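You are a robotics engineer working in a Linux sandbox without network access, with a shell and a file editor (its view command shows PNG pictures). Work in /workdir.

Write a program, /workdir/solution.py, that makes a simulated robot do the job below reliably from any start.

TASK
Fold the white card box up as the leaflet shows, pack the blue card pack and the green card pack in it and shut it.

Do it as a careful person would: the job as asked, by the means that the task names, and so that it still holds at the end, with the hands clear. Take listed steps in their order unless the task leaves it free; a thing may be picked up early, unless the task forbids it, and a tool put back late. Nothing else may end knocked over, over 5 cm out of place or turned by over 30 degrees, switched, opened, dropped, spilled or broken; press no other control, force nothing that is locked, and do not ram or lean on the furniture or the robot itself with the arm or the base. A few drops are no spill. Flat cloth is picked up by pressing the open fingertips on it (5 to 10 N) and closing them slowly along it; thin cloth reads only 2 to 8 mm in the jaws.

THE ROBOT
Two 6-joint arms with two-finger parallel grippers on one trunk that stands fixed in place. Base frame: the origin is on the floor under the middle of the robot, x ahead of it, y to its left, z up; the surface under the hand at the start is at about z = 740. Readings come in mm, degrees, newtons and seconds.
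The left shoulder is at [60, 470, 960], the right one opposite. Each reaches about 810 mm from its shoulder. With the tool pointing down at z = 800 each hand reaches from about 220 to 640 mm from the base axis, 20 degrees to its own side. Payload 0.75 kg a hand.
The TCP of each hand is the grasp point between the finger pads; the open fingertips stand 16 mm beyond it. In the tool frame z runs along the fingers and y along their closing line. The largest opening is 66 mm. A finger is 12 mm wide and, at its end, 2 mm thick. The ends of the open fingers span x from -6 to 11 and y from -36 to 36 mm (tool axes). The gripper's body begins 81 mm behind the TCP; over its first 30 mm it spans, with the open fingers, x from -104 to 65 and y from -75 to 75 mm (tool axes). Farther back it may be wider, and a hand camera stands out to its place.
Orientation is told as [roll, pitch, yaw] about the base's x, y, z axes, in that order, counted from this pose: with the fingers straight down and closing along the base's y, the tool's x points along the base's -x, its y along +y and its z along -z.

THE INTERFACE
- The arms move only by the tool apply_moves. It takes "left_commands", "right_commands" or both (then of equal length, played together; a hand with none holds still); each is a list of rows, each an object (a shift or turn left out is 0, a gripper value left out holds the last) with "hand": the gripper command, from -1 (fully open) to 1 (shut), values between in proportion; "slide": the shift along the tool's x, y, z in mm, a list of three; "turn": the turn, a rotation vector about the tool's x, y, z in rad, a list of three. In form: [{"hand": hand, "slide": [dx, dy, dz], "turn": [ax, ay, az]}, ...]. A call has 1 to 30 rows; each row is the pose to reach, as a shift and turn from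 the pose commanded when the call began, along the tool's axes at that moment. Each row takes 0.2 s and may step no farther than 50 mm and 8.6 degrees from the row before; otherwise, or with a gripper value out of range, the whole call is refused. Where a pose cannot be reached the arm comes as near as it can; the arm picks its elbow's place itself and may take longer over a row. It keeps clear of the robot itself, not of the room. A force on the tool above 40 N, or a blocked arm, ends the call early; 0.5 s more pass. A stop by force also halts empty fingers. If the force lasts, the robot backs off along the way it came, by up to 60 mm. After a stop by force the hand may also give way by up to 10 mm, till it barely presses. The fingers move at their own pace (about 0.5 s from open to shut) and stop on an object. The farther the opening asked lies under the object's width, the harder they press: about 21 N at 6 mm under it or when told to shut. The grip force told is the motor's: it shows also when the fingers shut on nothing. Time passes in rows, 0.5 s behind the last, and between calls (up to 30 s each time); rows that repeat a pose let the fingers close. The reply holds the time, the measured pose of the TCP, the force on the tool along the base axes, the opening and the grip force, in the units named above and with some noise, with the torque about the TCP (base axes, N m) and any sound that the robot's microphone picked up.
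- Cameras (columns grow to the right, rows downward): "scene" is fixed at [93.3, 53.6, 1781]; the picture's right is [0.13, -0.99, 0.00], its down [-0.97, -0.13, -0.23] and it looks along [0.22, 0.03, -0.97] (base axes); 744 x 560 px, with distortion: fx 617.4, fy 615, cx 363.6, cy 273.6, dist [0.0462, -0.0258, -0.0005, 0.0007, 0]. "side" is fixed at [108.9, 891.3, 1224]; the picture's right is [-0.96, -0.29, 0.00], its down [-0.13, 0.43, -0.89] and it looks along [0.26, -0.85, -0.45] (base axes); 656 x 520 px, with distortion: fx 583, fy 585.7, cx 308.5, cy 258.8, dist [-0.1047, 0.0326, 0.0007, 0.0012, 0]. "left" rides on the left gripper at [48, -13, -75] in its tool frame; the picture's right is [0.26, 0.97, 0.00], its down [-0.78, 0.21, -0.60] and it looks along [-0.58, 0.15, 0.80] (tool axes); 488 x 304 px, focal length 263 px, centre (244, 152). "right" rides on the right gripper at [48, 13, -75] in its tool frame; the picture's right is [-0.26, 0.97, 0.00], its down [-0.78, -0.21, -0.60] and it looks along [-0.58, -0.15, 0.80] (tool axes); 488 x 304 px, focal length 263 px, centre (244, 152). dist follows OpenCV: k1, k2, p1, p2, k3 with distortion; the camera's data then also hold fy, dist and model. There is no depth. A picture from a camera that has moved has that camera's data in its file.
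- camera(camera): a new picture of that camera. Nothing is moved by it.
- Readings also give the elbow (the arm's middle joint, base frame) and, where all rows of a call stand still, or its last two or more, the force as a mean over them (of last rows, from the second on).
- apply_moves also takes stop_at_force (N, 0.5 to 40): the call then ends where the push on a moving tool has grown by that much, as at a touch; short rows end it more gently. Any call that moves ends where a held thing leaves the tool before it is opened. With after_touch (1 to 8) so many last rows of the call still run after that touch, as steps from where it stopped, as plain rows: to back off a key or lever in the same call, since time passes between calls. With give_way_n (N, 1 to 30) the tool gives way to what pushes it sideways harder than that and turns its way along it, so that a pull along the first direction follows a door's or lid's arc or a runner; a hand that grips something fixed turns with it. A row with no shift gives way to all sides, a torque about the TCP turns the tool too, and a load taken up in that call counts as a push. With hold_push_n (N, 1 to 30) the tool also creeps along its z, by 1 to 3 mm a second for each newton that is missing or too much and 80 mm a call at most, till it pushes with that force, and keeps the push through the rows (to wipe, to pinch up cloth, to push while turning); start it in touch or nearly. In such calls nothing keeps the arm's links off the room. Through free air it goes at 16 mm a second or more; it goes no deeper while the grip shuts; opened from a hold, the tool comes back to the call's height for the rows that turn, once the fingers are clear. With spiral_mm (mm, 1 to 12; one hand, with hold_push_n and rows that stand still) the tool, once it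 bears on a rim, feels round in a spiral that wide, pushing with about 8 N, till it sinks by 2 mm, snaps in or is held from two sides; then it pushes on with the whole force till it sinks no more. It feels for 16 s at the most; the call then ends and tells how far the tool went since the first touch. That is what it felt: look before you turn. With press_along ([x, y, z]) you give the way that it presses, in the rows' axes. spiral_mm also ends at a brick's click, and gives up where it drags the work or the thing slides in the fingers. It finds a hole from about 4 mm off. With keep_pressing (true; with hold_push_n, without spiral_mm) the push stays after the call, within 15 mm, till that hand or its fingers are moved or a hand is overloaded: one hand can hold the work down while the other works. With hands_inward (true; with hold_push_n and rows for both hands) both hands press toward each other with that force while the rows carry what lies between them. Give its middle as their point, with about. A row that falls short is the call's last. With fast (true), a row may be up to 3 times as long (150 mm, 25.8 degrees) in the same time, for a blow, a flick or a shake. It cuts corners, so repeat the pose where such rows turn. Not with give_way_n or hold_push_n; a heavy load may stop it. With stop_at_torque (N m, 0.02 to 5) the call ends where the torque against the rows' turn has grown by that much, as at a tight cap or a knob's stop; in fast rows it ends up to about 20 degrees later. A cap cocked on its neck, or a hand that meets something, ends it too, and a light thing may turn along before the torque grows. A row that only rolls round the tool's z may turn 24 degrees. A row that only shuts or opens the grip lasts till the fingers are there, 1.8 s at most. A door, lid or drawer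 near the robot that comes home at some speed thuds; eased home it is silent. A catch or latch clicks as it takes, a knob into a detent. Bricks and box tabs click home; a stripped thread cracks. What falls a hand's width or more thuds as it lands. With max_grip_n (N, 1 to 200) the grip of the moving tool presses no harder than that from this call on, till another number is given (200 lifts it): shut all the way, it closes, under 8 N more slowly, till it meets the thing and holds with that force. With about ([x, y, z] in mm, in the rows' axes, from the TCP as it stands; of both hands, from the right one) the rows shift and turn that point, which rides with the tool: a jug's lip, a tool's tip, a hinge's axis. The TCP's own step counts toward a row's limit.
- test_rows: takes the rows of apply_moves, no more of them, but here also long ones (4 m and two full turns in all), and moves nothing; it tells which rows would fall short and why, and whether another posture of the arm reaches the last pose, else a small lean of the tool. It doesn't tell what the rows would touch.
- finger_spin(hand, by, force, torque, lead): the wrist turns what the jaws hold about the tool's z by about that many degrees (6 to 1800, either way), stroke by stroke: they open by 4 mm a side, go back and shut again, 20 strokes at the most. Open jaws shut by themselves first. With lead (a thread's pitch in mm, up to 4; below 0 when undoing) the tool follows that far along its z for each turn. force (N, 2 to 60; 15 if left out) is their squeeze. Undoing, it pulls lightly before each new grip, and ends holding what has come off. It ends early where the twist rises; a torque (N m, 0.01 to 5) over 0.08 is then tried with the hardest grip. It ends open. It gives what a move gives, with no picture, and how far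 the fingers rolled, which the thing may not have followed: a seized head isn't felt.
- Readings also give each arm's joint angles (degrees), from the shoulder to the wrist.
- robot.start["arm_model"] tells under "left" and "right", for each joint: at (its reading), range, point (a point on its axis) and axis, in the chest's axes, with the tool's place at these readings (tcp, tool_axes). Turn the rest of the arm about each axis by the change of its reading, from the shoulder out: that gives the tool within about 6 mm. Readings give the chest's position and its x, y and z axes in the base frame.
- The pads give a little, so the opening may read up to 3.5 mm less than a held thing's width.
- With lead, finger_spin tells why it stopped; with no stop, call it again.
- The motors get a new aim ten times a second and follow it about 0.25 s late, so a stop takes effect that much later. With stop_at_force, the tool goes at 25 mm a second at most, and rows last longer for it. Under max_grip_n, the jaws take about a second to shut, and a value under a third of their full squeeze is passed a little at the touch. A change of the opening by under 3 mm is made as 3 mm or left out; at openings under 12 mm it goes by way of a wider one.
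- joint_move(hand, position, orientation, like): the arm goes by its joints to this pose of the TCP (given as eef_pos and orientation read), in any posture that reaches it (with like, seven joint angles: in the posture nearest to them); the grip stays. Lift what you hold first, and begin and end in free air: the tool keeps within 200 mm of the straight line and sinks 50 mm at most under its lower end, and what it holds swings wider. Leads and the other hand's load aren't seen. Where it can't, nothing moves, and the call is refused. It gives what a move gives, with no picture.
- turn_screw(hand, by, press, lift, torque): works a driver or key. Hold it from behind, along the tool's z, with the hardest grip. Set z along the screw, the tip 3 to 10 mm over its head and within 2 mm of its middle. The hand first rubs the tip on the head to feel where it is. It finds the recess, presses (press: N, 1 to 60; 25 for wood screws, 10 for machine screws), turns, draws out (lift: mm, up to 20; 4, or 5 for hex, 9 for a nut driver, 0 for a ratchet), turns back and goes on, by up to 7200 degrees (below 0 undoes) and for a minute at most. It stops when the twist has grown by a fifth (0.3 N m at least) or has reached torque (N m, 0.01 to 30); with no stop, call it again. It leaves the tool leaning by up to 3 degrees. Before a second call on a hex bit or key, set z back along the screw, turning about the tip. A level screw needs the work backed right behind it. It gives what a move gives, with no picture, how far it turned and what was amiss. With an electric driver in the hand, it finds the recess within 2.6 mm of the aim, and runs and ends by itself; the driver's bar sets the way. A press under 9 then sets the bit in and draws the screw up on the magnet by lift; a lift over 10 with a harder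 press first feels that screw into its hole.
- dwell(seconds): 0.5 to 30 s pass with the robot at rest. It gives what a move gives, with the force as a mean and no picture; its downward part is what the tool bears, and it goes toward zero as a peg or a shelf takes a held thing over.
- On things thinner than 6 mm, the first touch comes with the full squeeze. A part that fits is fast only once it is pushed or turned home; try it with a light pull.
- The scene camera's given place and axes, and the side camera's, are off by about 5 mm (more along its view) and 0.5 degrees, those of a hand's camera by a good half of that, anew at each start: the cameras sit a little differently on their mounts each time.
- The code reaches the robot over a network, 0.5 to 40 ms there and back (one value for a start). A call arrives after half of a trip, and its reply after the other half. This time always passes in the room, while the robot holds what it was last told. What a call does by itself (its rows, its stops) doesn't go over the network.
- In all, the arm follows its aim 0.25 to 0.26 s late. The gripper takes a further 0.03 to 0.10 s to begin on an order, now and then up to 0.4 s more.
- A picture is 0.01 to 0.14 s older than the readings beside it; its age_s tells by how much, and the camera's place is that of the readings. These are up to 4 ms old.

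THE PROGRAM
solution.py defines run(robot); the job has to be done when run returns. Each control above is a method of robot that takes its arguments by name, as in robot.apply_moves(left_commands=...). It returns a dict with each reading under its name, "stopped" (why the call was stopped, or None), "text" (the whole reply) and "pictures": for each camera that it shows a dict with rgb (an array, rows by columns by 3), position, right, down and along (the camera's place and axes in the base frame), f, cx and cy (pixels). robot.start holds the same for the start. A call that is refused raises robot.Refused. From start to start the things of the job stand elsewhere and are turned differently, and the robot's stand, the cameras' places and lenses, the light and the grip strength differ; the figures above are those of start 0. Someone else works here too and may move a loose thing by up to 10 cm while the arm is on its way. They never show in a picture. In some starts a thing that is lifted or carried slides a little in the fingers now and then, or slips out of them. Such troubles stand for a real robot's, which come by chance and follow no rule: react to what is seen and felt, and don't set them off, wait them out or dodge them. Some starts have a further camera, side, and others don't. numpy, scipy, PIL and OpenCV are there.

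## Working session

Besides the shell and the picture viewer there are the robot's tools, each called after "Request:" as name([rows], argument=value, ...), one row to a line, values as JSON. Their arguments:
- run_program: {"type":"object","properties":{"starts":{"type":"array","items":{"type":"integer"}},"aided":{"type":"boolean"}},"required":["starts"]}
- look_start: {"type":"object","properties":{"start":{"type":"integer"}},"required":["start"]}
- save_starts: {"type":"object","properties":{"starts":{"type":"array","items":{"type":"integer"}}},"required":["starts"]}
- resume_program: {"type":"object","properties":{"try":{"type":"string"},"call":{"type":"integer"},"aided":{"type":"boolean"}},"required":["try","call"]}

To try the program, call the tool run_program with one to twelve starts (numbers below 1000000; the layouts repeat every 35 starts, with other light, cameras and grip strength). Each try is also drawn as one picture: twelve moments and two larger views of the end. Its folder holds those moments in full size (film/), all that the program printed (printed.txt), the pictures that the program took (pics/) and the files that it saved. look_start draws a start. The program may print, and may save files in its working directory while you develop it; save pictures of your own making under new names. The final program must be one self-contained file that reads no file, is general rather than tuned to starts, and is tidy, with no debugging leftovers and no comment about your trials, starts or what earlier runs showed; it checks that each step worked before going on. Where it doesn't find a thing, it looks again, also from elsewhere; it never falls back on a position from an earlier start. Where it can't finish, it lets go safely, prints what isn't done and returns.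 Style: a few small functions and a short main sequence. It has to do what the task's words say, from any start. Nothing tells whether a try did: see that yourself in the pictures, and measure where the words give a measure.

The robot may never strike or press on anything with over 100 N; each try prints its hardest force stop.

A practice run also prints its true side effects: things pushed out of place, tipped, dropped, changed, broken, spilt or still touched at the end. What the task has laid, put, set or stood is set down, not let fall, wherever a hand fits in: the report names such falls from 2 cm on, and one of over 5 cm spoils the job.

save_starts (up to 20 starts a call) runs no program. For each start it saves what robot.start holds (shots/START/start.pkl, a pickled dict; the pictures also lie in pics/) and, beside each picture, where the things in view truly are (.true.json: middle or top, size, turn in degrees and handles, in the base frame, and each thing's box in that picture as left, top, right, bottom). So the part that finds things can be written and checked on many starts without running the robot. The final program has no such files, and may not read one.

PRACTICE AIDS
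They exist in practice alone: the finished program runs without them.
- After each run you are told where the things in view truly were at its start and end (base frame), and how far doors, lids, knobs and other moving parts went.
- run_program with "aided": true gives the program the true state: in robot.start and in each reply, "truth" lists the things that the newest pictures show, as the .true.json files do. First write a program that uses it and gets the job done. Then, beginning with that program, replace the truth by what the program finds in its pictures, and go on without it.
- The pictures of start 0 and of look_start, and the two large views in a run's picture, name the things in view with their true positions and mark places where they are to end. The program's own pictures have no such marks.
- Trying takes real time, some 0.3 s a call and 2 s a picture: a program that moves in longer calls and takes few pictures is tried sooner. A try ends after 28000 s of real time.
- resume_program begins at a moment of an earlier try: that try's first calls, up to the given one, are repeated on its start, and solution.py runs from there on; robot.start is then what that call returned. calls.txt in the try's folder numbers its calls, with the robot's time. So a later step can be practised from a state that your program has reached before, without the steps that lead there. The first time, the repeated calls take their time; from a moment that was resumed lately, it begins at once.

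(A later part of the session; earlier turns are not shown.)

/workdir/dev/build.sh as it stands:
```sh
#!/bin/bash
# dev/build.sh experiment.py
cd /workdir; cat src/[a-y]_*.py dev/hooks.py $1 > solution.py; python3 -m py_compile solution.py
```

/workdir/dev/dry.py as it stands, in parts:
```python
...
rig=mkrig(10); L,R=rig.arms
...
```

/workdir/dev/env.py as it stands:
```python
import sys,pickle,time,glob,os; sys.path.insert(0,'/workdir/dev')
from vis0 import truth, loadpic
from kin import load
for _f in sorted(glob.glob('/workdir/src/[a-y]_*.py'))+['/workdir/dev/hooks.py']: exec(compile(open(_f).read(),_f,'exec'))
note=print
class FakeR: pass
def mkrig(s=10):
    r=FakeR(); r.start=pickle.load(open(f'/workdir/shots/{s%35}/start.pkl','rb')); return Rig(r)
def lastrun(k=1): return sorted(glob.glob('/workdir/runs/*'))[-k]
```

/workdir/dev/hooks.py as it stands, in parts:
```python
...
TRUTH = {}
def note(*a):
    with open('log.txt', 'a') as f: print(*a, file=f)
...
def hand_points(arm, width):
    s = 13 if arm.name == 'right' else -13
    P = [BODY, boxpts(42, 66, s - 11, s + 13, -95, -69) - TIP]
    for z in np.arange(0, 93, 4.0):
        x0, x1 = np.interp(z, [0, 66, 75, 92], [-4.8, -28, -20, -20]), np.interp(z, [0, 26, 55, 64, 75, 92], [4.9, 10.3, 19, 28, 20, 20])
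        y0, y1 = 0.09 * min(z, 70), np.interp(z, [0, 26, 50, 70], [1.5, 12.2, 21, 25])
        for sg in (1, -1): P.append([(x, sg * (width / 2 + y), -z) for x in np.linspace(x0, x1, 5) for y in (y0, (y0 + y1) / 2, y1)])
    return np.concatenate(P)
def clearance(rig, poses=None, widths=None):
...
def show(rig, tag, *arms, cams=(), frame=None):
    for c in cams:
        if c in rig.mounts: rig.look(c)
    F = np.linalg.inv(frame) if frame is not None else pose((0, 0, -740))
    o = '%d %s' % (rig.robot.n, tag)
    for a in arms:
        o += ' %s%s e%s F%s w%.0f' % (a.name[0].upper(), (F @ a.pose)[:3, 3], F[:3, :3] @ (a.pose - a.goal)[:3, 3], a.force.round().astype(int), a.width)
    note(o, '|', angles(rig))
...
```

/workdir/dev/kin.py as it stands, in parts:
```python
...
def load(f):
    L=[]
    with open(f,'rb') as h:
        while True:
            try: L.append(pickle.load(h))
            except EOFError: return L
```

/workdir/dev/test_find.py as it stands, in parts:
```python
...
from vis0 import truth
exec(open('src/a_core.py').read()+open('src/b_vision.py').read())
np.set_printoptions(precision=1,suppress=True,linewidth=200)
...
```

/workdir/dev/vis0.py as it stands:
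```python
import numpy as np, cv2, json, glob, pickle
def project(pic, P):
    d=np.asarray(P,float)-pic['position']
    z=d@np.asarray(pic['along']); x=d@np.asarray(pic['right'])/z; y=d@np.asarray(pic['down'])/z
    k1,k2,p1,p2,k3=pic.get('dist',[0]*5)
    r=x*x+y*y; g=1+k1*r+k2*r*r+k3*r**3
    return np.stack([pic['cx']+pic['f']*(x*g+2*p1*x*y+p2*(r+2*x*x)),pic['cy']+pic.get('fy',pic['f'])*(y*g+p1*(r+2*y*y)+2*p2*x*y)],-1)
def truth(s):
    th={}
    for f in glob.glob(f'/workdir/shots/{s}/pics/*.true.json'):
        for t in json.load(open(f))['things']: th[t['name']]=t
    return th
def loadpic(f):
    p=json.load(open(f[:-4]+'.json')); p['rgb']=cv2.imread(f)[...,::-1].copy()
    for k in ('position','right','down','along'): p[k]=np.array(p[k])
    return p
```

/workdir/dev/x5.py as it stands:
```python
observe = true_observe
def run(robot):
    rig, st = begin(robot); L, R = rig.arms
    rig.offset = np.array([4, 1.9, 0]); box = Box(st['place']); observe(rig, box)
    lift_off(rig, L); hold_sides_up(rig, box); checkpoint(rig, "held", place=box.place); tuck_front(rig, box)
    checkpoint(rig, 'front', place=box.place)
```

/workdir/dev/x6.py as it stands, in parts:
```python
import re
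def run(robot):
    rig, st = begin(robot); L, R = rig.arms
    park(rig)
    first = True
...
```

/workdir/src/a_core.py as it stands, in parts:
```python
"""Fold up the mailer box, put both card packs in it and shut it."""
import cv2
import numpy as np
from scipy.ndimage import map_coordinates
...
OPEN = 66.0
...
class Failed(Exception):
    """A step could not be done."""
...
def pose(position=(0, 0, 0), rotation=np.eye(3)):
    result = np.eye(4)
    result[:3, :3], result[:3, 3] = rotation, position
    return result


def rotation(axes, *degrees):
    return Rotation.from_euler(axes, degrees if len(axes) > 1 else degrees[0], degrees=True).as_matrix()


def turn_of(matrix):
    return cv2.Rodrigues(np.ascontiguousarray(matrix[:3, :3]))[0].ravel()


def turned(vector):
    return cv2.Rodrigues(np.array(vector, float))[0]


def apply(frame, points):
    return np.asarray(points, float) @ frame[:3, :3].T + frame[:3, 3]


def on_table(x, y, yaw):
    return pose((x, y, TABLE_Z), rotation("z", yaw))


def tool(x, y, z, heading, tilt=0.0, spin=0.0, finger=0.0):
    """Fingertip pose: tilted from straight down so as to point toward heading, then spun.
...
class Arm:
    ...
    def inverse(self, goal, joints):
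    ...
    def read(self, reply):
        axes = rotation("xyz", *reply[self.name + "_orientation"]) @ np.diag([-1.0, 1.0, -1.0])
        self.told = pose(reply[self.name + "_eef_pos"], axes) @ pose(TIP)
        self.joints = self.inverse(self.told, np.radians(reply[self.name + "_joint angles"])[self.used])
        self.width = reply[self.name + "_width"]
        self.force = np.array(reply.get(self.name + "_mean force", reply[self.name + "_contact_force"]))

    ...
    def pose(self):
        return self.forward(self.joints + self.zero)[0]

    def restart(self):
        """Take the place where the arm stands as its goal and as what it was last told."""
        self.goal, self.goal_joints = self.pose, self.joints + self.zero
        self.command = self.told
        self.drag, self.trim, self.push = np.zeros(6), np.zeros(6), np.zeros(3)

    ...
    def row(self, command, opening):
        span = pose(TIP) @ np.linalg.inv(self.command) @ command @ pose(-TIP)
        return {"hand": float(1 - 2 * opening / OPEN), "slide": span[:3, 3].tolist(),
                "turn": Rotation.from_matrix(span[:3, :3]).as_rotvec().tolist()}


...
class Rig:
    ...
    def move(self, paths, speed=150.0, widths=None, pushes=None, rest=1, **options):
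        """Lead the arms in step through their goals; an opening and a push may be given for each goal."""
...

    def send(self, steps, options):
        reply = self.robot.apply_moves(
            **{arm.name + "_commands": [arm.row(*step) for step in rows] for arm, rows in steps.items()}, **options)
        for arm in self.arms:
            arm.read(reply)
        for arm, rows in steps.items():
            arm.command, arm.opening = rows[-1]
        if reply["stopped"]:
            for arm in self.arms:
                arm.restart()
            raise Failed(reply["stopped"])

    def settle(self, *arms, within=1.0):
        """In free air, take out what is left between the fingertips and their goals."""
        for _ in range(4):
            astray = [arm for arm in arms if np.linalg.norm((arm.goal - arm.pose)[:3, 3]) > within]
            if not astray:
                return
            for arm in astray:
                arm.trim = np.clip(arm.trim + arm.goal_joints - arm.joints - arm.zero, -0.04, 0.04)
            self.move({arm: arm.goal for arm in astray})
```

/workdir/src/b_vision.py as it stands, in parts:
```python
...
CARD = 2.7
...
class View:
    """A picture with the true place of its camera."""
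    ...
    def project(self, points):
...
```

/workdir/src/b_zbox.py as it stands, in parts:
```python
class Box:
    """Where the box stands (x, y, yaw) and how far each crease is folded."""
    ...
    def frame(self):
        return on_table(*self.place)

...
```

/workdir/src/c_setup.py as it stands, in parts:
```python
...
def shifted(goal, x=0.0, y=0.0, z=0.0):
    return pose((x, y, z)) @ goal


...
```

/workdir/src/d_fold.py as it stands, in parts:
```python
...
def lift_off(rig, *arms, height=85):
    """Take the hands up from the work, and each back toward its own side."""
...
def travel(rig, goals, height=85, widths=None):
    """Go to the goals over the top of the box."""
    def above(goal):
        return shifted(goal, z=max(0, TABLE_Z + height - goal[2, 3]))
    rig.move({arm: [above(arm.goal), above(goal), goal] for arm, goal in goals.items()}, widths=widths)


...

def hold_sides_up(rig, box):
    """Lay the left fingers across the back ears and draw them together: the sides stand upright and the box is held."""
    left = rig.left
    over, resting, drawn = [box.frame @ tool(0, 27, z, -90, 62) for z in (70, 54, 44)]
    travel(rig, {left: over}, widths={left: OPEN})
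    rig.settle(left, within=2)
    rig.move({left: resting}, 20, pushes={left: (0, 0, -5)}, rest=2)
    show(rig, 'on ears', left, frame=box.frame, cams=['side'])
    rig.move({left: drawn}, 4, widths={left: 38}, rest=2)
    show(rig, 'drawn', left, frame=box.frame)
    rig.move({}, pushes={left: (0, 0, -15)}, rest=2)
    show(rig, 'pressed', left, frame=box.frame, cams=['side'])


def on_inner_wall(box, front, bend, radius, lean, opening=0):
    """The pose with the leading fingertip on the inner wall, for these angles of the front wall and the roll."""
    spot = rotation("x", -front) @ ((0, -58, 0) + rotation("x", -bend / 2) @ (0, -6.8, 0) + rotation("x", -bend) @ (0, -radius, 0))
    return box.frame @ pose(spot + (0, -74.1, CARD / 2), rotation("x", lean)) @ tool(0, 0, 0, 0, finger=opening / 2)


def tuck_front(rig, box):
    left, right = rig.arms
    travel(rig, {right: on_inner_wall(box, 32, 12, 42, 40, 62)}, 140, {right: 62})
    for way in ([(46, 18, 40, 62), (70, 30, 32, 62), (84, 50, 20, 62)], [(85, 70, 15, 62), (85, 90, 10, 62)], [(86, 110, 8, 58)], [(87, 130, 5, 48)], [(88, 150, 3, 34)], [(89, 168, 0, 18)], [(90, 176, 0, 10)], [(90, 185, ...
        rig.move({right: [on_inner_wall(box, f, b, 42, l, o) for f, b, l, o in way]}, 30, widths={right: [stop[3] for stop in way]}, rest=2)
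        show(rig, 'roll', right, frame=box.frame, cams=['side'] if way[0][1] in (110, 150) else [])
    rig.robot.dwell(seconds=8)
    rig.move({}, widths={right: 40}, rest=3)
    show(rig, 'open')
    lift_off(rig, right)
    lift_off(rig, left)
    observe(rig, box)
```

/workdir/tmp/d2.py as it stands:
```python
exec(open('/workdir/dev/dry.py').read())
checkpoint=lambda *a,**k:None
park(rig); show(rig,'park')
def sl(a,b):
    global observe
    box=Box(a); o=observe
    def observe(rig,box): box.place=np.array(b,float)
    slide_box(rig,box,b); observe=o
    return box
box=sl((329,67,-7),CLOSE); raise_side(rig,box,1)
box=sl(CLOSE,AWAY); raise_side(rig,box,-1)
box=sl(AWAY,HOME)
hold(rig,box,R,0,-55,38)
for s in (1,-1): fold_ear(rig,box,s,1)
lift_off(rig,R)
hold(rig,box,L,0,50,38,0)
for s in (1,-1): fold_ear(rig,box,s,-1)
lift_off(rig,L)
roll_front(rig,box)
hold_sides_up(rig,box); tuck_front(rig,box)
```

```bash
cd /workdir && python3 - <<'E'
p='src/d_fold.py'; s=open(p).read()
s=s[:s.index('def tuck_front')]+'''def tuck_front(rig, box):
    left, right = rig.arms
    travel(rig, {right: on_inner_wall(box, 32, 12, 42, 40, 62)}, 140, {right: 62})
    for way in ([(46, 18, 40, 62), (70, 30, 32, 62), (84, 50, 20, 62), (85, 70, 15, 62), (85, 90, 10, 62)], [(86, 110, 8, 60), (87, 130, 5, 52), (88, 150, 3, 40)]):
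        rig.move({right: [on_inner_wall(box, f, b, 42, l, o) for f, b, l, o in way]}, 30, widths={right: [stop[3] for stop in way]}, rest=2)
        show(rig, 'roll', right, frame=box.frame)
    rig.move({right: on_inner_wall(box, 90, 172, 42, 0, 22)}, 30, widths={right: 22}, rest=2)
    show(rig, 'roll', right, frame=box.frame)
    rig.move({}, widths={right: 0}, rest=5)
    show(rig, 'pinch', right, frame=box.frame)
    rig.move({}, widths={left: 44}, pushes={left: (0, 0, -5)}, rest=3)
    show(rig, 'ease', right, left, frame=box.frame)
    lift_off(rig, left)
    show(rig, 'left off', right, frame=box.frame, cams=['left'])
    rig.move({}, pushes={right: (0, 0, -12)}, rest=5)
    show(rig, 'down', right, frame=box.frame)
    rig.robot.dwell(seconds=8)
    rig.move({}, pushes={right: (0, 0, 0)})
    rig.move({}, widths={right: 40}, rest=3)
    show(rig, 'open')
    lift_off(rig, right)
    observe(rig, box)
'''
open(p,'w').write(s)
E
sed -i 's/^    lift_off(rig, L); hold_sides_up.*/    tuck_front(rig, box); rig.look("left")/' dev/x5.py; dev/build.sh dev/x5.py
```

```text
(no output)
```

Request:
resume_program(try="022_start10", call=188, aided=true)

```text
start 10: the program ran to its end; ended at 458 s after 19 calls; force stops 0; side effects: none; picture: runs/023_start10/film.png
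truly, at the start (base frame, mm): white card box middle [325.0, 65.0, 741.0], turned -7.0 degrees; blue card pack middle [506.0, -212.0, 748.0], turned 19.0 degrees; white card box inside top [325.0, 67.0, 743.0], turned -7.0 degrees; green card pack middle [441.0, 472.0, 748.0], turned 21.0 degrees; white card box right lid wing middle [454.0, 256.0, 741.0], turned to 0.0 degrees (shut 90.0, open 0.0); white card box lid flap middle [362.0, 358.0, 741.0], turned to 0.0 degrees (shut 90.0, open 0.0); white card box lid middle [350.0, 265.0, 741.0], turned to -0.0 degrees (shut 90.0, open 0.0); white card box right back ear middle [452.0, 151.0, 741.0], turned to 0.0 degrees (shut 90.0, open 0.0); white card box front wall middle [312.0, -37.0, 741.0], turned to -0.0 degrees (shut 90.0, open 0.0); white card box wall top middle [308.0, -69.0, 741.0], turned to -0.0 degrees (shut 90.0, open 0.0); white card box inner wall middle [305.0, -101.0, 741.0], turned to -0.0 degrees (shut 90.0, open 0.0); white card box left front ear middle [198.0, -20.0, 741.0], turned to -0.0 degrees (shut 90.0, open 0.0); white card box back wall middle [338.0, 168.0, 741.0], turned to -0.0 degrees (shut 90.0, open 0.0); white card box left lid wing middle [248.0, 281.0, 741.0], turned to 0.0 degrees (shut 90.0, open 0.0); white card box left side middle [211.0, 80.0, 741.0], turned to -0.0 degrees (shut 90.0, open 0.0); white card box right front ear middle [427.0, -48.0, 741.0], turned to -0.0 degrees (shut 90.0, open 0.0)
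truly, at the end (base frame, mm): white card box middle [364.0, 1.0, 742.0], turned 2.0 degrees; blue card pack middle [506.0, -212.0, 748.0], turned 19.0 degrees; white card box inside top [364.0, 3.0, 743.0], turned 2.0 degrees; green card pack middle [441.0, 472.0, 748.0], turned 21.0 degrees; white card box wall top middle [368.0, -109.0, 791.0], turned to 33.9 degrees (shut 90.0, open 0.0); white card box inner wall middle [367.0, -83.0, 804.0], turned to 73.3 degrees (shut 90.0, open 0.0); white card box front wall middle [367.0, -91.0, 764.0], turned to 51.9 degrees (shut 90.0, open 0.0); white card box back wall middle [361.0, 104.0, 742.0], turned to 0.0 degrees (shut 90.0, open 0.0); white card box right back ear middle [421.0, 77.0, 773.0], turned to 82.1 degrees (shut 90.0, open 0.0); white card box left back ear middle [304.0, 70.0, 771.0], turned to 88.6 degrees (shut 90.0, open 0.0); white card box lid middle [358.0, 202.0, 742.0], turned to -0.1 degrees (shut 90.0, open 0.0); white card box right front ear middle [426.0, -71.0, 773.0], turned to 83.8 degrees (shut 90.0, open 0.0); white card box left front ear middle [309.0, -72.0, 771.0], turned to 88.7 degrees (shut 90.0, open 0.0); white card box right lid wing middle [461.0, 209.0, 742.0], turned to 0.1 degrees (shut 90.0, open 0.0); white card box left lid wing middle [254.0, 202.0, 742.0], turned to 0.1 degrees (shut 90.0, open 0.0); white card box left side middle [277.0, -2.0, 771.0], turned to 88.7 degrees (shut 90.0, open 0.0)
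truly, parts that move: white card box right lid wing turns from 90 (shut) to 0 (open) degrees: 0 at the start, 0 to 0.1 on the way, 0.1 at the end; white card box lid flap turns from 90 (shut) to 0 (open) degrees: 0 at the start, 0 to 0 on the way, 0 at the end; white card box lid turns from 90 (shut) to 0 (open) degrees: -0 at the start, -0.1 to 0.1 on the way, -0.1 at the end; white card box right back ear turns from 90 (shut) to 0 (open) degrees: 0 at the start, 0 to 85.4 on the way, 82.1 at the end; white card box front wall turns from 90 (shut) to 0 (open) degrees: -0 at the start, -0 to 90.5 on the way, 51.9 at the end; white card box wall top turns from 90 (shut) to 0 (open) degrees: -0 at the start, -0 to 60.2 on the way, 33.9 at the end; white card box inner wall turns from 90 (shut) to 0 (open) degrees: -0 at the start, -0 to 134.3 on the way, 73.3 at the end; white card box left front ear turns from 90 (shut) to 0 (open) degrees: -0 at the start, -0 to 90.2 on the way, 88.7 at the end
```

```bash
cd /workdir && cat $(ls -d runs/* | tail -1)/log.txt
```

```text
resumed /workdir/runs/022_start10/cp_420.8_364.9_370.8.pkl 0.20000000000004547
190 observe | box[362   4 741] 2 t0 SF=89 SN=92 eFF=86 eNF=89 eFB=85 eNB=93 F=44 in=18
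192 roll R[  3.7 -64.8  65.9] e[ 3.7 -1.3  3.3] F[-3 -5  4] w62 | box[363   4 741] 2 t0 SF=89 SN=92 eFF=90 eNF=90 eFB=85 eNB=93 F=90 rim=22 in=60
193 roll R[  2.2 -62.5  29.9] e[2.2 4.9 5.2] F[-2 -1  4] w40 | box[363   4 741] 2 t0 SF=89 SN=92 eFF=90 eNF=90 eFB=85 eNB=93 F=90 rim=22 in=119
194 roll R[  1.  -63.9  25.6] e[1.  8.5 7.3] F[-2  0  5] w23 | box[363   4 741] 2 t0 SF=89 SN=92 eFF=90 eNF=90 eFB=85 eNB=93 F=90 rim=22 in=134
195 pinch R[  1.1 -68.   24.8] e[1.1 4.5 6.6] F[-3 -3  6] w13 | box[363   4 741] 2 t0 SF=90 SN=92 eFF=90 eNF=90 eFB=85 eNB=93 F=90 rim=42 in=128
196 ease R[  1.4 -70.   23.1] e[1.4 2.5 4.9] F[-4 -5  5] w9 L[ 0.9 26.  45.6] e[ 0.9 -2.   1.6] F[-1  1 11] w39 | box[363   4 741] 2 t0 SF=90 SN=92 eFF=90 eNF=90 eFB=85 eNB=93 F=90 rim=55 in=124
198 left off R[  1.6 -70.   22.8] e[1.6 2.5 4.6] F[-1 -3  4] w8 | box[363   5 742] 2 t0 SF=90 SN=92 eFF=90 eNF=90 eFB=83 eNB=89 F=90 rim=58 in=121
199 down R[  2.  -69.8  22.7] e[2.  2.7 4.5] F[-2 -2 18] w8 | box[363   5 742] 2 t0 SF=90 SN=92 eFF=90 eNF=90 eFB=83 eNB=89 F=90 rim=60 in=120
202 open | box[363  -1 742] 2 t0 SF=89 SN=90 eFF=90 eNF=90 eFB=82 eNB=89 F=88 rim=46 in=105
205 observe | box[364   1 742] 2 t0 SN=89 eFF=84 eNF=89 eFB=82 eNB=89 F=52 rim=34 in=73
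CHECKPOINT front call 207 t 457.5
```

```bash
cd /workdir && python3 - <<'E'
p='src/d_fold.py'; s=open(p).read()
s=s.replace('''def on_inner_wall''','''def even_out(rig, box):
    left = rig.left
    for _ in range(3):
        twist = turn_of(left.goal[:3, :3].T @ left.pose[:3, :3])
        note('twist', np.degrees(twist))
        rig.move({left: left.goal @ pose(rotation=turned((0, 0, 1.3 * twist[2])))}, rest=2)
        show(rig, 'even', left, frame=box.frame); note(TRUTH['SF']['now'], TRUTH['SN']['now'], left.width)
    rig.move({left: shifted(left.goal, z=2)}, widths={left: left.opening + 7}, rest=3)
    show(rig, 'eased', left, frame=box.frame); note(TRUTH['SF']['now'], TRUTH['SN']['now'], left.width)


def on_inner_wall''')
s=s.replace('''    rig.move({}, widths={right: 0}, rest=5)
''','''    rig.move({}, widths={right: 12}, rest=5)
    show(rig, 'half pinch', right, frame=box.frame)
    rig.move({}, widths={right: 0}, rest=5)
''').replace('''    rig.move({}, widths={left: 44}, pushes={left: (0, 0, -5)}, rest=3)
    show(rig, 'ease', right, left, frame=box.frame)
''','')
open(p,'w').write(s)
E
sed -i 's/^    tuck_front(rig, box); rig/    even_out(rig, box); tuck_front(rig, box); rig/' dev/x5.py; dev/build.sh dev/x5.py
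```

```text
(no output)
```

Request:
resume_program(try="022_start10", call=188, aided=true)

```text
start 10: the program ran to its end; ended at 463 s after 23 calls; force stops 0; side effects: none; picture: runs/024_start10/film.png
truly, at the start (base frame, mm): white card box middle [325.0, 65.0, 741.0], turned -7.0 degrees; blue card pack middle [506.0, -212.0, 748.0], turned 19.0 degrees; white card box inside top [325.0, 67.0, 743.0], turned -7.0 degrees; green card pack middle [441.0, 472.0, 748.0], turned 21.0 degrees; white card box right lid wing middle [454.0, 256.0, 741.0], turned to 0.0 degrees (shut 90.0, open 0.0); white card box lid flap middle [362.0, 358.0, 741.0], turned to 0.0 degrees (shut 90.0, open 0.0); white card box lid middle [350.0, 265.0, 741.0], turned to -0.0 degrees (shut 90.0, open 0.0); white card box right back ear middle [452.0, 151.0, 741.0], turned to 0.0 degrees (shut 90.0, open 0.0); white card box front wall middle [312.0, -37.0, 741.0], turned to -0.0 degrees (shut 90.0, open 0.0); white card box wall top middle [308.0, -69.0, 741.0], turned to -0.0 degrees (shut 90.0, open 0.0); white card box inner wall middle [305.0, -101.0, 741.0], turned to -0.0 degrees (shut 90.0, open 0.0); white card box left front ear middle [198.0, -20.0, 741.0], turned to -0.0 degrees (shut 90.0, open 0.0); white card box back wall middle [338.0, 168.0, 741.0], turned to -0.0 degrees (shut 90.0, open 0.0); white card box left lid wing middle [248.0, 281.0, 741.0], turned to 0.0 degrees (shut 90.0, open 0.0); white card box left side middle [211.0, 80.0, 741.0], turned to -0.0 degrees (shut 90.0, open 0.0); white card box right front ear middle [427.0, -48.0, 741.0], turned to -0.0 degrees (shut 90.0, open 0.0)
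truly, at the end (base frame, mm): white card box middle [362.0, -3.0, 742.0], turned 1.0 degrees; blue card pack middle [506.0, -212.0, 748.0], turned 19.0 degrees; white card box inside top [362.0, -2.0, 743.0], turned 1.0 degrees; green card pack middle [441.0, 472.0, 748.0], turned 21.0 degrees; white card box wall top middle [364.0, -114.0, 791.0], turned to 34.4 degrees (shut 90.0, open 0.0); white card box inner wall middle [364.0, -87.0, 805.0], turned to 70.4 degrees (shut 90.0, open 0.0); white card box front wall middle [364.0, -96.0, 764.0], turned to 51.9 degrees (shut 90.0, open 0.0); white card box back wall middle [359.0, 100.0, 742.0], turned to 0.2 degrees (shut 90.0, open 0.0); white card box right back ear middle [420.0, 73.0, 773.0], turned to 80.8 degrees (shut 90.0, open 0.0); white card box left back ear middle [302.0, 67.0, 771.0], turned to 88.6 degrees (shut 90.0, open 0.0); white card box lid middle [357.0, 198.0, 742.0], turned to -0.3 degrees (shut 90.0, open 0.0); white card box right front ear middle [423.0, -76.0, 773.0], turned to 83.8 degrees (shut 90.0, open 0.0); white card box left front ear middle [306.0, -76.0, 771.0], turned to 89.0 degrees (shut 90.0, open 0.0); white card box right lid wing middle [461.0, 204.0, 742.0], turned to 0.1 degrees (shut 90.0, open 0.0); white card box left lid wing middle [253.0, 199.0, 742.0], turned to 0.1 degrees (shut 90.0, open 0.0); white card box right side middle [451.0, -1.0, 771.0], turned to 85.5 degrees (shut 90.0, open 0.0)
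truly, parts that move: white card box right lid wing turns from 90 (shut) to 0 (open) degrees: 0 at the start, 0 to 0.1 on the way, 0.1 at the end; white card box lid flap turns from 90 (shut) to 0 (open) degrees: 0 at the start, 0 to 0 on the way, 0 at the end; white card box lid turns from 90 (shut) to 0 (open) degrees: -0 at the start, -0.3 to -0 on the way, -0.3 at the end; white card box right back ear turns from 90 (shut) to 0 (open) degrees: 0 at the start, 0 to 85.9 on the way, 80.8 at the end; white card box front wall turns from 90 (shut) to 0 (open) degrees: -0 at the start, -0 to 90.5 on the way, 51.9 at the end; white card box wall top turns from 90 (shut) to 0 (open) degrees: -0 at the start, -0 to 60.7 on the way, 34.4 at the end; white card box inner wall turns from 90 (shut) to 0 (open) degrees: -0 at the start, -0 to 123.2 on the way, 70.4 at the end; white card box left front ear turns from 90 (shut) to 0 (open) degrees: -0 at the start, -0 to 90.1 on the way, 89 at the end
```

```bash
cd /workdir && cat $(ls -d runs/* | tail -1)/log.txt
```

```text
resumed /workdir/runs/022_start10/cp_420.8_364.9_370.8.pkl 0.20000000000004547
190 observe | box[362   4 741] 2 t0 SF=89 SN=92 eFF=86 eNF=89 eFB=85 eNB=93 F=44 in=18
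twist [0.4 0.4 0. ]
191 even L[-0.4 26.8 44.6] e[-0.5 -1.2  0.6] F[-3  2 21] w36 | box[363   4 741] 2 t0 SF=89 SN=92 eFF=86 eNF=89 eFB=85 eNB=93 F=44 in=18
88.8 92.0 35.6
twist [ 0.3  0.4 -0.1]
192 even L[-0.4 26.7 44.6] e[-0.5 -1.3  0.6] F[-3  1 21] w36 | box[363   4 741] 2 t0 SF=89 SN=92 eFF=86 eNF=89 eFB=85 eNB=93 F=44 in=18
88.9 92.0 35.6
twist [ 0.3  0.4 -0. ]
193 even L[-0.3 26.7 44.6] e[-0.4 -1.3  0.6] F[-2  2 20] w36 | box[363   4 741] 2 t0 SF=89 SN=92 eFF=86 eNF=89 eFB=85 eNB=93 F=44 in=18
88.9 92.0 35.6
194 eased L[ 0.2 26.7 47. ] e[ 0.2 -1.3  1. ] F[ 0 -2 14] w42 | box[363   4 742] 2 t0 SF=85 SN=90 eFF=82 eNF=89 eFB=86 eNB=93 F=44 in=18
84.6 89.5 41.9
196 roll R[  3.5 -64.2  65.5] e[ 3.5 -0.7  2.9] F[-3 -5  4] w62 | box[363   5 741] 2 t0 SF=85 SN=90 eFF=92 eNF=90 eFB=86 eNB=93 F=90 rim=28 in=54
197 roll R[  1.9 -61.8  29.4] e[1.9 5.6 4.8] F[-2 -1  4] w41 | box[363   5 741] 2 t0 SF=85 SN=90 eFF=90 eNF=90 eFB=85 eNB=92 F=89 rim=33 in=108
198 roll R[  1.3 -64.4  27.5] e[1.3 8.1 9.3] F[-3 -3  9] w24 | box[362   3 741] 2 t0 SF=86 SN=90 eFF=90 eNF=90 eFB=82 eNB=90 F=90 rim=38 in=116
199 half pinch R[  2.3 -68.3  25.2] e[2.3 4.1 7. ] F[-4 -4  7] w15 | box[363   3 741] 2 t0 SF=87 SN=90 eFF=90 eNF=90 eFB=81 eNB=90 F=90 rim=46 in=123
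200 pinch R[  3.2 -70.7  23.9] e[3.2 1.7 5.7] F[-3 -4  6] w8 | box[363   4 741] 2 t0 SF=88 SN=90 eFF=90 eNF=90 eFB=82 eNB=90 F=90 rim=57 in=122
202 left off R[  4.1 -69.6  23.9] e[4.1 2.9 5.7] F[-1 -1  5] w8 | box[364   5 742] 2 t0 SF=88 SN=90 eFF=90 eNF=90 eFB=81 eNB=89 F=90 rim=59 in=120
203 down R[  4.2 -69.7  23.9] e[4.2 2.7 5.7] F[-1 -1 18] w8 | box[364   5 742] 2 t0 SF=88 SN=90 eFF=90 eNF=90 eFB=81 eNB=89 F=90 rim=60 in=119
206 open | box[364  -1 742] 2 t0 SF=88 SN=89 eFF=89 eNF=90 eFB=81 eNB=89 F=88 rim=47 in=102
209 observe | box[362  -3 742] 1 t0 SF=86 eFF=84 eNF=89 eFB=81 eNB=89 F=52 rim=34 in=70
CHECKPOINT front call 211 t 463.1
```

```bash
cd /workdir && python3 - <<'E'
p='src/a_core.py'; s=open(p).read()
a=s.index('    def send(self'); b=s.index('    def settle')
s=s[:a]+'''    def send(self, steps, options):
        reply = self.robot.apply_moves(
            **{arm.name + "_commands": [arm.row(*step) for step in rows] for arm, rows in steps.items()}, **options)
        for arm in self.arms:
            arm.read(reply)
        for arm, rows in steps.items():
            arm.command, arm.opening = rows[-1]
        emptied = re.search(r"row (\\d+).*left the tool", reply["stopped"] or "")
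        if emptied:  # card that folds between the fingers gives this stop too; callers check what they hold
            steps = {arm: steps.get(arm, [(arm.command, arm.opening)] * len(rows))[max(int(emptied[1]) - 2, 0):]
                     for arm in self.arms}
            for arm in self.arms:
                arm.command = arm.told
            self.send(steps, options)
        elif reply["stopped"]:
            for arm in self.arms:
                arm.restart()
            raise Failed(reply["stopped"])

'''+s[b:]
s=s.replace('import cv2\n','import re\n\nimport cv2\n',1)
open(p,'w').write(s)
p='src/d_fold.py'; s=open(p).read()
s=s[:s.index('def hold_sides_up')]+'''def hold_sides_up(rig, box):
    """Lay the left fingers across the back ears and draw them together: the sides stand upright and the box is held."""
    left = rig.left
    over, resting, drawn, eased = [box.frame @ tool(0, 27, z, -90, 62) for z in (70, 54, 41, 43)]
    travel(rig, {left: over}, widths={left: OPEN})
    rig.settle(left, within=2)
    rig.move({left: resting}, 20, pushes={left: (0, 0, -7)}, rest=2)
    rig.move({left: drawn}, 4, widths={left: 29}, rest=2)
    show(rig, 'drawn', left, frame=box.frame)
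    rig.move({left: eased}, widths={left: left.width + 5}, rest=2)
    rig.move({}, pushes={left: (0, 0, -14)}, rest=2)
    show(rig, 'pressed', left, frame=box.frame)


def on_inner_wall(box, front, bend, lean, opening):
    """The pose with the leading fingertip on the inner wall, for these angles of the front wall and the roll."""
    spot = rotation("x", -front) @ ((0, -58, 0) + rotation("x", -bend / 2) @ (0, -6.8, 0) + rotation("x", -bend) @ (0, -42, 0))
    return box.frame @ pose(spot + (40, -74.1, CARD / 2), rotation("x", lean)) @ tool(0, 0, 0, 0, finger=opening / 2)


def tuck_front(rig, box):
    left, right = rig.arms
    travel(rig, {right: on_inner_wall(box, 32, 12, 40, 62)}, 140, {right: 62})
    for way in ([(46, 18, 40, 62), (70, 30, 32, 62), (84, 50, 20, 62), (85, 70, 15, 62), (85, 90, 10, 62)], [(86, 110, 8, 60), (87, 130, 5, 52), (88, 150, 3, 40)], [(90, 168, 2, 22)]):
        rig.move({right: [on_inner_wall(box, *stop) for stop in way]}, 30, widths={right: [stop[3] for stop in way]}, rest=2)
        show(rig, 'roll', right, frame=box.frame)
    rig.move({right: box.frame @ tool(40, -70.7, 22, 0)}, 10, widths={right: 0}, rest=3)
    show(rig, 'pinch', right, frame=box.frame)
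    checkpoint(rig, 'pinched', place=box.place)
    press_tabs(rig, box)


def press_tabs(rig, box):
    left, right = rig.arms
    rig.move({left: [left.goal, shifted(left.goal, z=55)]}, pushes={left: (0, 0, 0)})
    over, on = [box.frame @ tool(-55, -77, z, -78, 48) for z in (80, 63)]
    travel(rig, {left: over}, 100, {left: 0})
    for force in (10, 20, 30):
        rig.move({left: on}, 25, pushes={left: (0, 0, -force)}, rest=5)
        show(rig, 'press', left, right, frame=box.frame)
    for opening in (7, 10, 13):
        rig.move({}, widths={right: opening}, rest=8)
        show(rig, 'ease', left, right, frame=box.frame, cams=['left'] if opening == 10 else [])
    rig.robot.dwell(seconds=5)
    rig.move({}, widths={right: 40}, rest=3)
    show(rig, 'open')
    lift_off(rig, right)
    lift_off(rig, left)
    observe(rig, box)
'''
open(p,'w').write(s)
E
sed -i 's/^    even_out.*/    lift_off(rig, L); hold_sides_up(rig, box); tuck_front(rig, box)/' dev/x5.py; dev/build.sh dev/x5.py; python3 tmp/d2.py | tail -14
```

```text
drawn 8s {}
pressed 2s {}
roll 10s {}
roll 2s {}
roll 1s {}
pinch 2s {}
press 6s {'Ljump': 0, 'Lwrist': 11, 'hands': 1}
press 2s {'Lwrist': 11, 'hands': 1}
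press 2s {'Lwrist': 11, 'hands': 1}
ease 2s {'hands': 1}
ease 2s {'hands': 1}
ease 2s {'hands': 1}
open 1s {'hands': 1}
observe 7s {'hands': 1, 'Lwrist': 11}
```

```bash
cd /workdir && cat > tmp/t.py <<'E'
exec(open('/workdir/dev/env.py').read())
rig=mkrig(10); L,R=rig.arms
box=Box((358,-10,0))
r=box.frame@tool(45,-70.7,22,0)
for x in (-55,-65):
  for h in (-90,-75,-60):
    o=''
    for t in (25,35,48,62,70):
        g=box.frame@tool(x,-75,63,h,t); q=L.inverse(g,L.joints)
        c=clearance(rig,[g,r],[0,8])
        o+=' | t%d h%d p%d w%d'%(t,c['hands'],c['Lplate'],np.degrees(q[4]))
    print(x,h,o)
E
python3 tmp/t.py
```

```text
-55 -90  | t25 h0 p64 w43 | t35 h0 p58 w30 | t48 h1 p52 w23 | t62 h1 p52 w33 | t70 h0 p52 w-43
-55 -75  | t25 h3 p53 w38 | t35 h6 p42 w21 | t48 h8 p32 w8 | t62 h12 p22 w-27 | t70 h18 p21 w-39
-55 -60  | t25 h12 p47 w38 | t35 h19 p34 w21 | t48 h25 p18 w-6 | t62 h36 p0 w-26 | t70 h39 p0 w-39
-65 -90  | t25 h3 p57 w42 | t35 h3 p49 w29 | t48 h3 p42 w22 | t62 h3 p42 w33 | t70 h3 p42 w-43
-65 -75  | t25 h12 p47 w37 | t35 h15 p35 w21 | t48 h17 p22 w8 | t62 h22 p12 w-27 | t70 h27 p11 w-40
-65 -60  | t25 h22 p42 w37 | t35 h27 p28 w20 | t48 h35 p9 w-7 | t62 h45 p0 w-27 | t70 h49 p0 w-39
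```

```bash
cd /workdir && cat > tmp/t.py <<'E'
exec(open('/workdir/dev/env.py').read())
rig=mkrig(10); L,R=rig.arms
box=Box((358,-10,0))
for xr,x in ((45,-58),(55,-45),(55,-58)):
  r=box.frame@tool(xr,-70.7,24,0)
  for h,sp in ((-90,0),(-80,0),(-90,90),(-75,90),(-90,45),(-75,45)):
    o=''
    for t in (35,45,55):
        g=box.frame@tool(x,-78,62,h,t,sp); q=L.inverse(g,L.joints)
        c=clearance(rig,[g,r],[0,8]); p=apply(g,hand_points(L,0))
        o+=' | t%d h%d p%d w%d z%d'%(t,c['hands'],c['Lplate'],np.degrees(q[4]),c['Ltable'])
    print(xr,x,h,sp,o)
E
python3 tmp/t.py
```

```text
45 -58 -90 0  | t35 h1 p55 w30 z95 | t45 h3 p50 w23 z77 | t55 h3 p49 w26 z59
45 -58 -80 0  | t35 h4 p44 w24 z95 | t45 h5 p36 w13 z77 | t55 h7 p31 w-18 z59
45 -58 -90 90  | t35 h2 p71 w30 z94 | t45 h2 p67 w23 z74 | t55 h2 p63 w26 z53
45 -58 -75 90  | t35 h5 p62 w21 z94 | t45 h7 p55 w8 z74 | t55 h17 p48 w16 z53
45 -58 -90 45  | t35 h1 p66 w30 z93 | t45 h2 p63 w23 z73 | t55 h3 p62 w26 z52
45 -58 -75 45  | t35 h2 p51 w21 z93 | t45 h3 p44 w8 z73 | t55 h20 p38 w16 z52
55 -45 -90 0  | t35 h1 p66 w31 z95 | t45 h1 p62 w24 z77 | t55 h1 p62 w27 z59
55 -45 -80 0  | t35 h2 p55 w25 z95 | t45 h2 p49 w14 z77 | t55 h4 p44 w-19 z59
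55 -45 -90 90  | t35 h1 p83 w31 z94 | t45 h1 p79 w24 z74 | t55 h1 p75 w27 z53
55 -45 -75 90  | t35 h5 p73 w22 z94 | t45 h7 p66 w10 z74 | t55 h16 p60 w16 z53
55 -45 -90 45  | t35 h0 p78 w31 z93 | t45 h1 p75 w24 z73 | t55 h2 p75 w27 z52
55 -45 -75 45  | t35 h1 p63 w23 z93 | t45 h2 p57 w10 z73 | t55 h18 p50 w16 z52
55 -58 -90 0  | t35 h6 p55 w30 z95 | t45 h6 p50 w23 z77 | t55 h6 p49 w26 z59
55 -58 -80 0  | t35 h13 p44 w24 z95 | t45 h14 p36 w13 z77 | t55 h16 p31 w-18 z59
55 -58 -90 90  | t35 h1 p71 w30 z94 | t45 h1 p67 w23 z74 | t55 h1 p63 w26 z53
55 -58 -75 90  | t35 h7 p62 w21 z94 | t45 h9 p55 w8 z74 | t55 h20 p48 w16 z53
55 -58 -90 45  | t35 h2 p66 w30 z93 | t45 h2 p63 w23 z73 | t55 h4 p62 w26 z52
55 -58 -75 45  | t35 h1 p51 w21 z93 | t45 h11 p44 w8 z73 | t55 h26 p38 w16 z52
```

```bash
cd /workdir && sed -i 's/tool(-55, -77, z, -78, 48) for z in (80, 63)/tool(-56, -80, z, -74, 56, 45) for z in (82, 66)/; s/spot + (40, -74.1/spot + (50, -74.1/; s/tool(40, -70.7, 22, 0)/tool(50, -70.7, 22, 0)/' src/d_fold.py && dev/build.sh dev/x5.py; python3 tmp/d2.py | tail -9
```

```text
pinch 2s {}
press 7s {}
press 2s {}
press 2s {}
ease 2s {}
ease 2s {}
ease 2s {}
open 1s {}
observe 7s {'hands': 2}
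```

Request:
resume_program(try="020_start10", call=178, aided=true)

```text
start 10: the program ran to its end; ended at 471 s after 30 calls; force stops 0; side effects: none; picture: runs/025_start10/film.png
truly, at the start (base frame, mm): white card box middle [325.0, 65.0, 741.0], turned -7.0 degrees; blue card pack middle [506.0, -212.0, 748.0], turned 19.0 degrees; white card box inside top [325.0, 67.0, 743.0], turned -7.0 degrees; green card pack middle [441.0, 472.0, 748.0], turned 21.0 degrees; white card box right lid wing middle [454.0, 256.0, 741.0], turned to 0.0 degrees (shut 90.0, open 0.0); white card box lid flap middle [362.0, 358.0, 741.0], turned to 0.0 degrees (shut 90.0, open 0.0); white card box lid middle [350.0, 265.0, 741.0], turned to -0.0 degrees (shut 90.0, open 0.0); white card box right back ear middle [452.0, 151.0, 741.0], turned to 0.0 degrees (shut 90.0, open 0.0); white card box front wall middle [312.0, -37.0, 741.0], turned to -0.0 degrees (shut 90.0, open 0.0); white card box wall top middle [308.0, -69.0, 741.0], turned to -0.0 degrees (shut 90.0, open 0.0); white card box inner wall middle [305.0, -101.0, 741.0], turned to -0.0 degrees (shut 90.0, open 0.0); white card box left front ear middle [198.0, -20.0, 741.0], turned to -0.0 degrees (shut 90.0, open 0.0); white card box back wall middle [338.0, 168.0, 741.0], turned to -0.0 degrees (shut 90.0, open 0.0); white card box left lid wing middle [248.0, 281.0, 741.0], turned to 0.0 degrees (shut 90.0, open 0.0); white card box left side middle [211.0, 80.0, 741.0], turned to -0.0 degrees (shut 90.0, open 0.0); white card box right front ear middle [427.0, -48.0, 741.0], turned to -0.0 degrees (shut 90.0, open 0.0)
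truly, at the end (base frame, mm): white card box middle [363.0, 9.0, 742.0], turned 2.0 degrees; blue card pack middle [506.0, -212.0, 748.0], turned 19.0 degrees; white card box inside top [363.0, 11.0, 743.0], turned 2.0 degrees; green card pack middle [441.0, 472.0, 748.0], turned 21.0 degrees; white card box wall top middle [366.0, -100.0, 791.0], turned to 40.0 degrees (shut 90.0, open 0.0); white card box left back ear middle [303.0, 79.0, 771.0], turned to 89.0 degrees (shut 90.0, open 0.0); white card box inner wall middle [365.0, -73.0, 803.0], turned to 69.6 degrees (shut 90.0, open 0.0); white card box right front ear middle [424.0, -63.0, 773.0], turned to 83.8 degrees (shut 90.0, open 0.0); white card box front wall middle [365.0, -83.0, 764.0], turned to 51.9 degrees (shut 90.0, open 0.0); white card box back wall middle [360.0, 113.0, 742.0], turned to -0.0 degrees (shut 90.0, open 0.0); white card box right back ear middle [420.0, 86.0, 773.0], turned to 82.5 degrees (shut 90.0, open 0.0); white card box lid middle [357.0, 211.0, 741.0], turned to 0.0 degrees (shut 90.0, open 0.0); white card box left lid wing middle [253.0, 211.0, 742.0], turned to 0.1 degrees (shut 90.0, open 0.0); white card box left side middle [276.0, 7.0, 771.0], turned to 88.7 degrees (shut 90.0, open 0.0); white card box right side middle [451.0, 12.0, 771.0], turned to 85.5 degrees (shut 90.0, open 0.0); white card box right lid wing middle [460.0, 217.0, 742.0], turned to 0.1 degrees (shut 90.0, open 0.0)
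truly, parts that move: white card box right lid wing turns from 90 (shut) to 0 (open) degrees: 0 at the start, 0 to 0.1 on the way, 0.1 at the end; white card box lid flap turns from 90 (shut) to 0 (open) degrees: 0 at the start, 0 to 0 on the way, 0 at the end; white card box lid turns from 90 (shut) to 0 (open) degrees: -0 at the start, -0.2 to -0 on the way, 0 at the end; white card box right back ear turns from 90 (shut) to 0 (open) degrees: 0 at the start, 0 to 86.6 on the way, 82.5 at the end; white card box front wall turns from 90 (shut) to 0 (open) degrees: -0 at the start, -0 to 90.5 on the way, 51.9 at the end; white card box wall top turns from 90 (shut) to 0 (open) degrees: -0 at the start, -0 to 69.6 on the way, 40 at the end; white card box inner wall turns from 90 (shut) to 0 (open) degrees: -0 at the start, -0 to 123.5 on the way, 69.6 at the end; white card box left front ear turns from 90 (shut) to 0 (open) degrees: -0 at the start, -0 to 90 on the way, 89.3 at the end
```

```bash
cd /workdir && cat $(ls -d runs/* | tail -1)/log.txt
```

```text
resumed /workdir/runs/020_start10/cp_407.3_363.5_370.6.pkl 0.10000000000002274
180 observe | box[362   5 741] 2 t0 SF=76 SN=80 eFF=82 eNF=89 eFB=82 eNB=89 F=46 in=18
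184 drawn L[-0.9 26.1 42.6] e[-0.9 -0.9  1.6] F[-3  3 14] w29 | box[362   5 741] 2 t0 SF=91 SN=92 eFF=88 eNF=89 eFB=86 eNB=92 F=45 in=18
186 pressed L[ 0.2 25.9 43.3] e[ 0.2 -1.1  0.3] F[ 0 -1 12] w31 | box[362   5 741] 2 t0 SF=88 SN=92 eFF=85 eNF=89 eFB=86 eNB=92 F=45 in=18
188 roll R[ 54.9 -65.6  66.4] e[ 4.9 -2.2  3.8] F[-4 -6  3] w62 | box[362   5 741] 2 t0 SF=88 SN=92 eFF=90 eNF=90 eFB=86 eNB=92 F=90 rim=28 in=53
189 roll R[ 51.7 -63.5  29. ] e[1.7 3.9 4.4] F[-3 -2  3] w40 | box[362   5 741] 2 t0 SF=88 SN=92 eFF=90 eNF=90 eFB=86 eNB=92 F=89 rim=44 in=99
190 roll R[ 51.5 -66.   24.4] e[1.5 3.6 5.8] F[-2 -1  3] w21 | box[362   4 741] 2 t0 SF=89 SN=92 eFF=90 eNF=90 eFB=86 eNB=92 F=90 rim=42 in=119
191 pinch R[ 52.3 -69.9  23.5] e[2.3 0.8 1.5] F[-2 -3  0] w9 | box[363   5 741] 2 t0 SF=89 SN=92 eFF=90 eNF=90 eFB=86 eNB=93 F=90 rim=54 in=124
CHECKPOINT pinched call 192 t 436.7
195 press L[-54.7 -78.8  65.6] e[ 1.3  1.2 -0.4] F[-4  7 17] w0 R[ 52.7 -72.   23.1] e[ 2.7 -1.3  1.1] F[-3 -5  2] w8 | box[363   5 744] 2 t2 SF=89 SN=92 eFF=90 eNF=90 eFB=83 eNB=89 F=90 rim=61 in=119 B=-1
196 press L[-54.5 -78.8  65.5] e[ 1.5  1.2 -0.5] F[-3  4 24] w0 R[ 52.7 -72.1  23.1] e[ 2.7 -1.4  1.1] F[-2 -3  1] w8 | box[363   4 744] 2 t2 SF=89 SN=92 eFF=90 eNF=90 eFB=83 eNB=89 F=90 rim=61 in=119 B=-1
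197 press L[-54.7 -77.8  64.6] e[ 1.3  2.2 -1.4] F[-2  2 32] w0 R[ 52.7 -72.   23.1] e[ 2.7 -1.3  1.1] F[-1 -2  0] w8 | box[363   4 742] 2 t1 SF=89 SN=92 eFF=90 eNF=90 eFB=83 eNB=89 F=90 rim=65 in=115
198 ease L[-54.7 -77.7  64.4] e[ 1.3  2.3 -1.6] F[-2  2 31] w0 R[ 52.7 -72.   23.1] e[ 2.7 -1.3  1.1] F[-2 -3  0] w8 | box[363   4 742] 2 t0 SF=89 SN=92 eFF=90 eNF=90 eFB=83 eNB=89 F=90 rim=66 in=114
200 ease L[-54.6 -77.5  64.1] e[ 1.4  2.5 -1.9] F[-1  0 29] w0 R[ 52.3 -69.7  23.5] e[2.3 1.  1.5] F[-3 -4  1] w12 | box[362   4 741] 2 t0 SF=88 SN=90 eFF=90 eNF=90 eFB=83 eNB=89 F=90 rim=70 in=105
201 ease L[-54.6 -77.6  64.1] e[ 1.4  2.4 -1.9] F[-1 -1 30] w0 R[ 52.2 -69.7  23.5] e[2.2 1.  1.5] F[-1 -2 -1] w12 | box[362   4 741] 2 t0 SF=88 SN=90 eFF=90 eNF=90 eFB=83 eNB=89 F=90 rim=70 in=106
203 open | box[363   4 741] 2 t0 SF=88 SN=90 eFF=90 eNF=90 eFB=83 eNB=89 F=90 rim=69 in=106
207 observe | box[363   9 742] 2 t0 SF=86 SN=89 eFF=84 eNF=89 eFB=82 eNB=89 F=52 rim=40 in=70
CHECKPOINT front call 208 t 471.0
```

```bash
cd /workdir && cat > tmp/t.py <<'E'
exec(open('/workdir/dev/env.py').read())
import inspect; print(inspect.getsource(loadpic))
print(sorted(os.listdir('runs/008_start10/pics'))[::2])
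f=open('runs/008_start10/views.pkl','rb'); V=[]
while 1:
    try: V.append(pickle.load(f))
    except: break
print([(v['n'],v['name']) for v in V])
E
python3 tmp/t.py; cat runs/008_start10/log.txt | head -5; ls runs/025_start10/pics
```

```text
def loadpic(f):
    p=json.load(open(f[:-4]+'.json')); p['rgb']=cv2.imread(f)[...,::-1].copy()
    for k in ('position','right','down','along'): p[k]=np.array(p[k])
    return p

['000_left.json', '000_right.json', '000_scene.json', '000_side.json', '002_scene.json', '003_scene.json', '004_side.json', '006_left.json', '009_left.json', '011_left.json', '014_left.json', '016_left.json', '019_left.json', '023_right.json', '026_right.json', '028_right.json', '031_right.json', '033_right.json', '036_right.json', '045_right.json', '047_right.json', '054_right.json', '061_right.json', '066_right.json', '071_right.json', '073_side.json']
[(2, 'scene'), (3, 'scene'), (4, 'side'), (6, 'left'), (8, 'left'), (10, 'left'), (12, 'left'), (14, 'left'), (16, 'left'), (19, 'right'), (21, 'right'), (23, 'right'), (25, 'right'), (27, 'right'), (29, 'right'), (35, 'right'), (37, 'right'), (43, 'right'), (49, 'right'), (53, 'right'), (57, 'right'), (59, 'side')]
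calibrated [329.   66.9  -7.1] 0.8947368421052632 [ 0.1  0.2 -0.1 -0.8 -0.7  2.4] [-0.5  0.3 -0.7  1.7 -0.3 -3. ]
CHECKPOINT cal call 31 t 74.9
31 start | box[325  65 741] -7 t0 
33 above L[-16.4  32.9  12. ] e[3.6 2.9 0.9] F[-2  2  2] w66 R[121.5 -23.5  16.9] e[-0.7  1.5  1.4] F[-4 -3  1] w66 | box[325  65 741] -7 t0 
35 down L[-16.6  33.9   5.3] e[3.4 3.9 0.1] F[-2  7 24] w66 R[121.4 -24.    9.3] e[-0.8  1.  -0.2] F[-3 -4  5] w66 | box[325  65 741] -7 t0 
221_scene.json
221_scene.png
222_side.json
222_side.png
243_left.json
243_left.png
250_scene.json
250_scene.png
251_side.json
251_side.png
```

```bash
cd /workdir && cat >> dev/env.py <<'E'
def records(path):
    f=open(path,'rb'); V=[]
    while 1:
        try: V.append(pickle.load(f))
        except EOFError: return V
def run_views(run):
    V=records(run+'/views.pkl'); F=[f for f in sorted(glob.glob(run+'/pics/*.png')) if not os.path.basename(f).startswith('000')]
    out=[]
    for d,f in zip(V,F):
        v=View(loadpic(f),d['name'],None,np.zeros(6)); v.frame=d['frame']; v.carrier=d['carrier']; v.d=d; v.file=f; out.append(v)
    return out
E
cat > tmp/t.py <<'E'
exec(open('/workdir/dev/env.py').read())
V=run_views('runs/008_start10')[9:15]
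F=on_table(329,66.9,-7.1); ims=[]
for v in V:
    row=[]
    for xs,ys in ((np.arange(-100,100,.2),np.arange(-82,-58,.2)),(np.arange(-100,100,.2),np.arange(-203,-190,.2))):
        g=np.stack(np.meshgrid(xs,ys,[2.7]),-1)[:,:,0]
        im=cv2.remap(cv2.imread(v.file),v.project(apply(F,g)).astype(np.float32),None,cv2.INTER_CUBIC)
        row.append(im)
        if ys[0]>-100:
          for x in (-48,48):
            p=im[:,int((x+100)*5)-40:int((x+100)*5)+40,0].mean(1); d=ys[p<(p.max()+p.min())/2]
            if p.max()>50 and len(d): print(v.file[-13:],x,d.min().round(1),d.max().round(1),(np.linalg.inv(F)@v.frame)[:3,3])
    ims.append(np.vstack(row))
cv2.imwrite('tmp/m.png',np.vstack(ims))
E
python3 tmp/t.py
```

```text
023_right.png -48 -74.0 -58.2 [   8.4 -247.6  181.6]
023_right.png 48 -76.0 -72.4 [   8.4 -247.6  181.6]
026_right.png 48 -76.6 -72.6 [   1.3 -144.6  182.3]
028_right.png -48 -82.0 -68.6 [  21.2 -179.3  232.1]
028_right.png 48 -74.8 -70.8 [  21.2 -179.3  232.1]
031_right.png -48 -72.2 -68.4 [  66.8 -202.   157.4]
031_right.png 48 -74.4 -70.6 [  66.8 -202.   157.4]
033_right.png -48 -75.8 -71.8 [  27.6 -309.3  122.3]
033_right.png 48 -81.0 -77.2 [  27.6 -309.3  122.3]
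036_right.png -48 -73.4 -69.2 [  62.3 -103.6  215.4]
036_right.png 48 -76.0 -71.6 [  62.3 -103.6  215.4]
```

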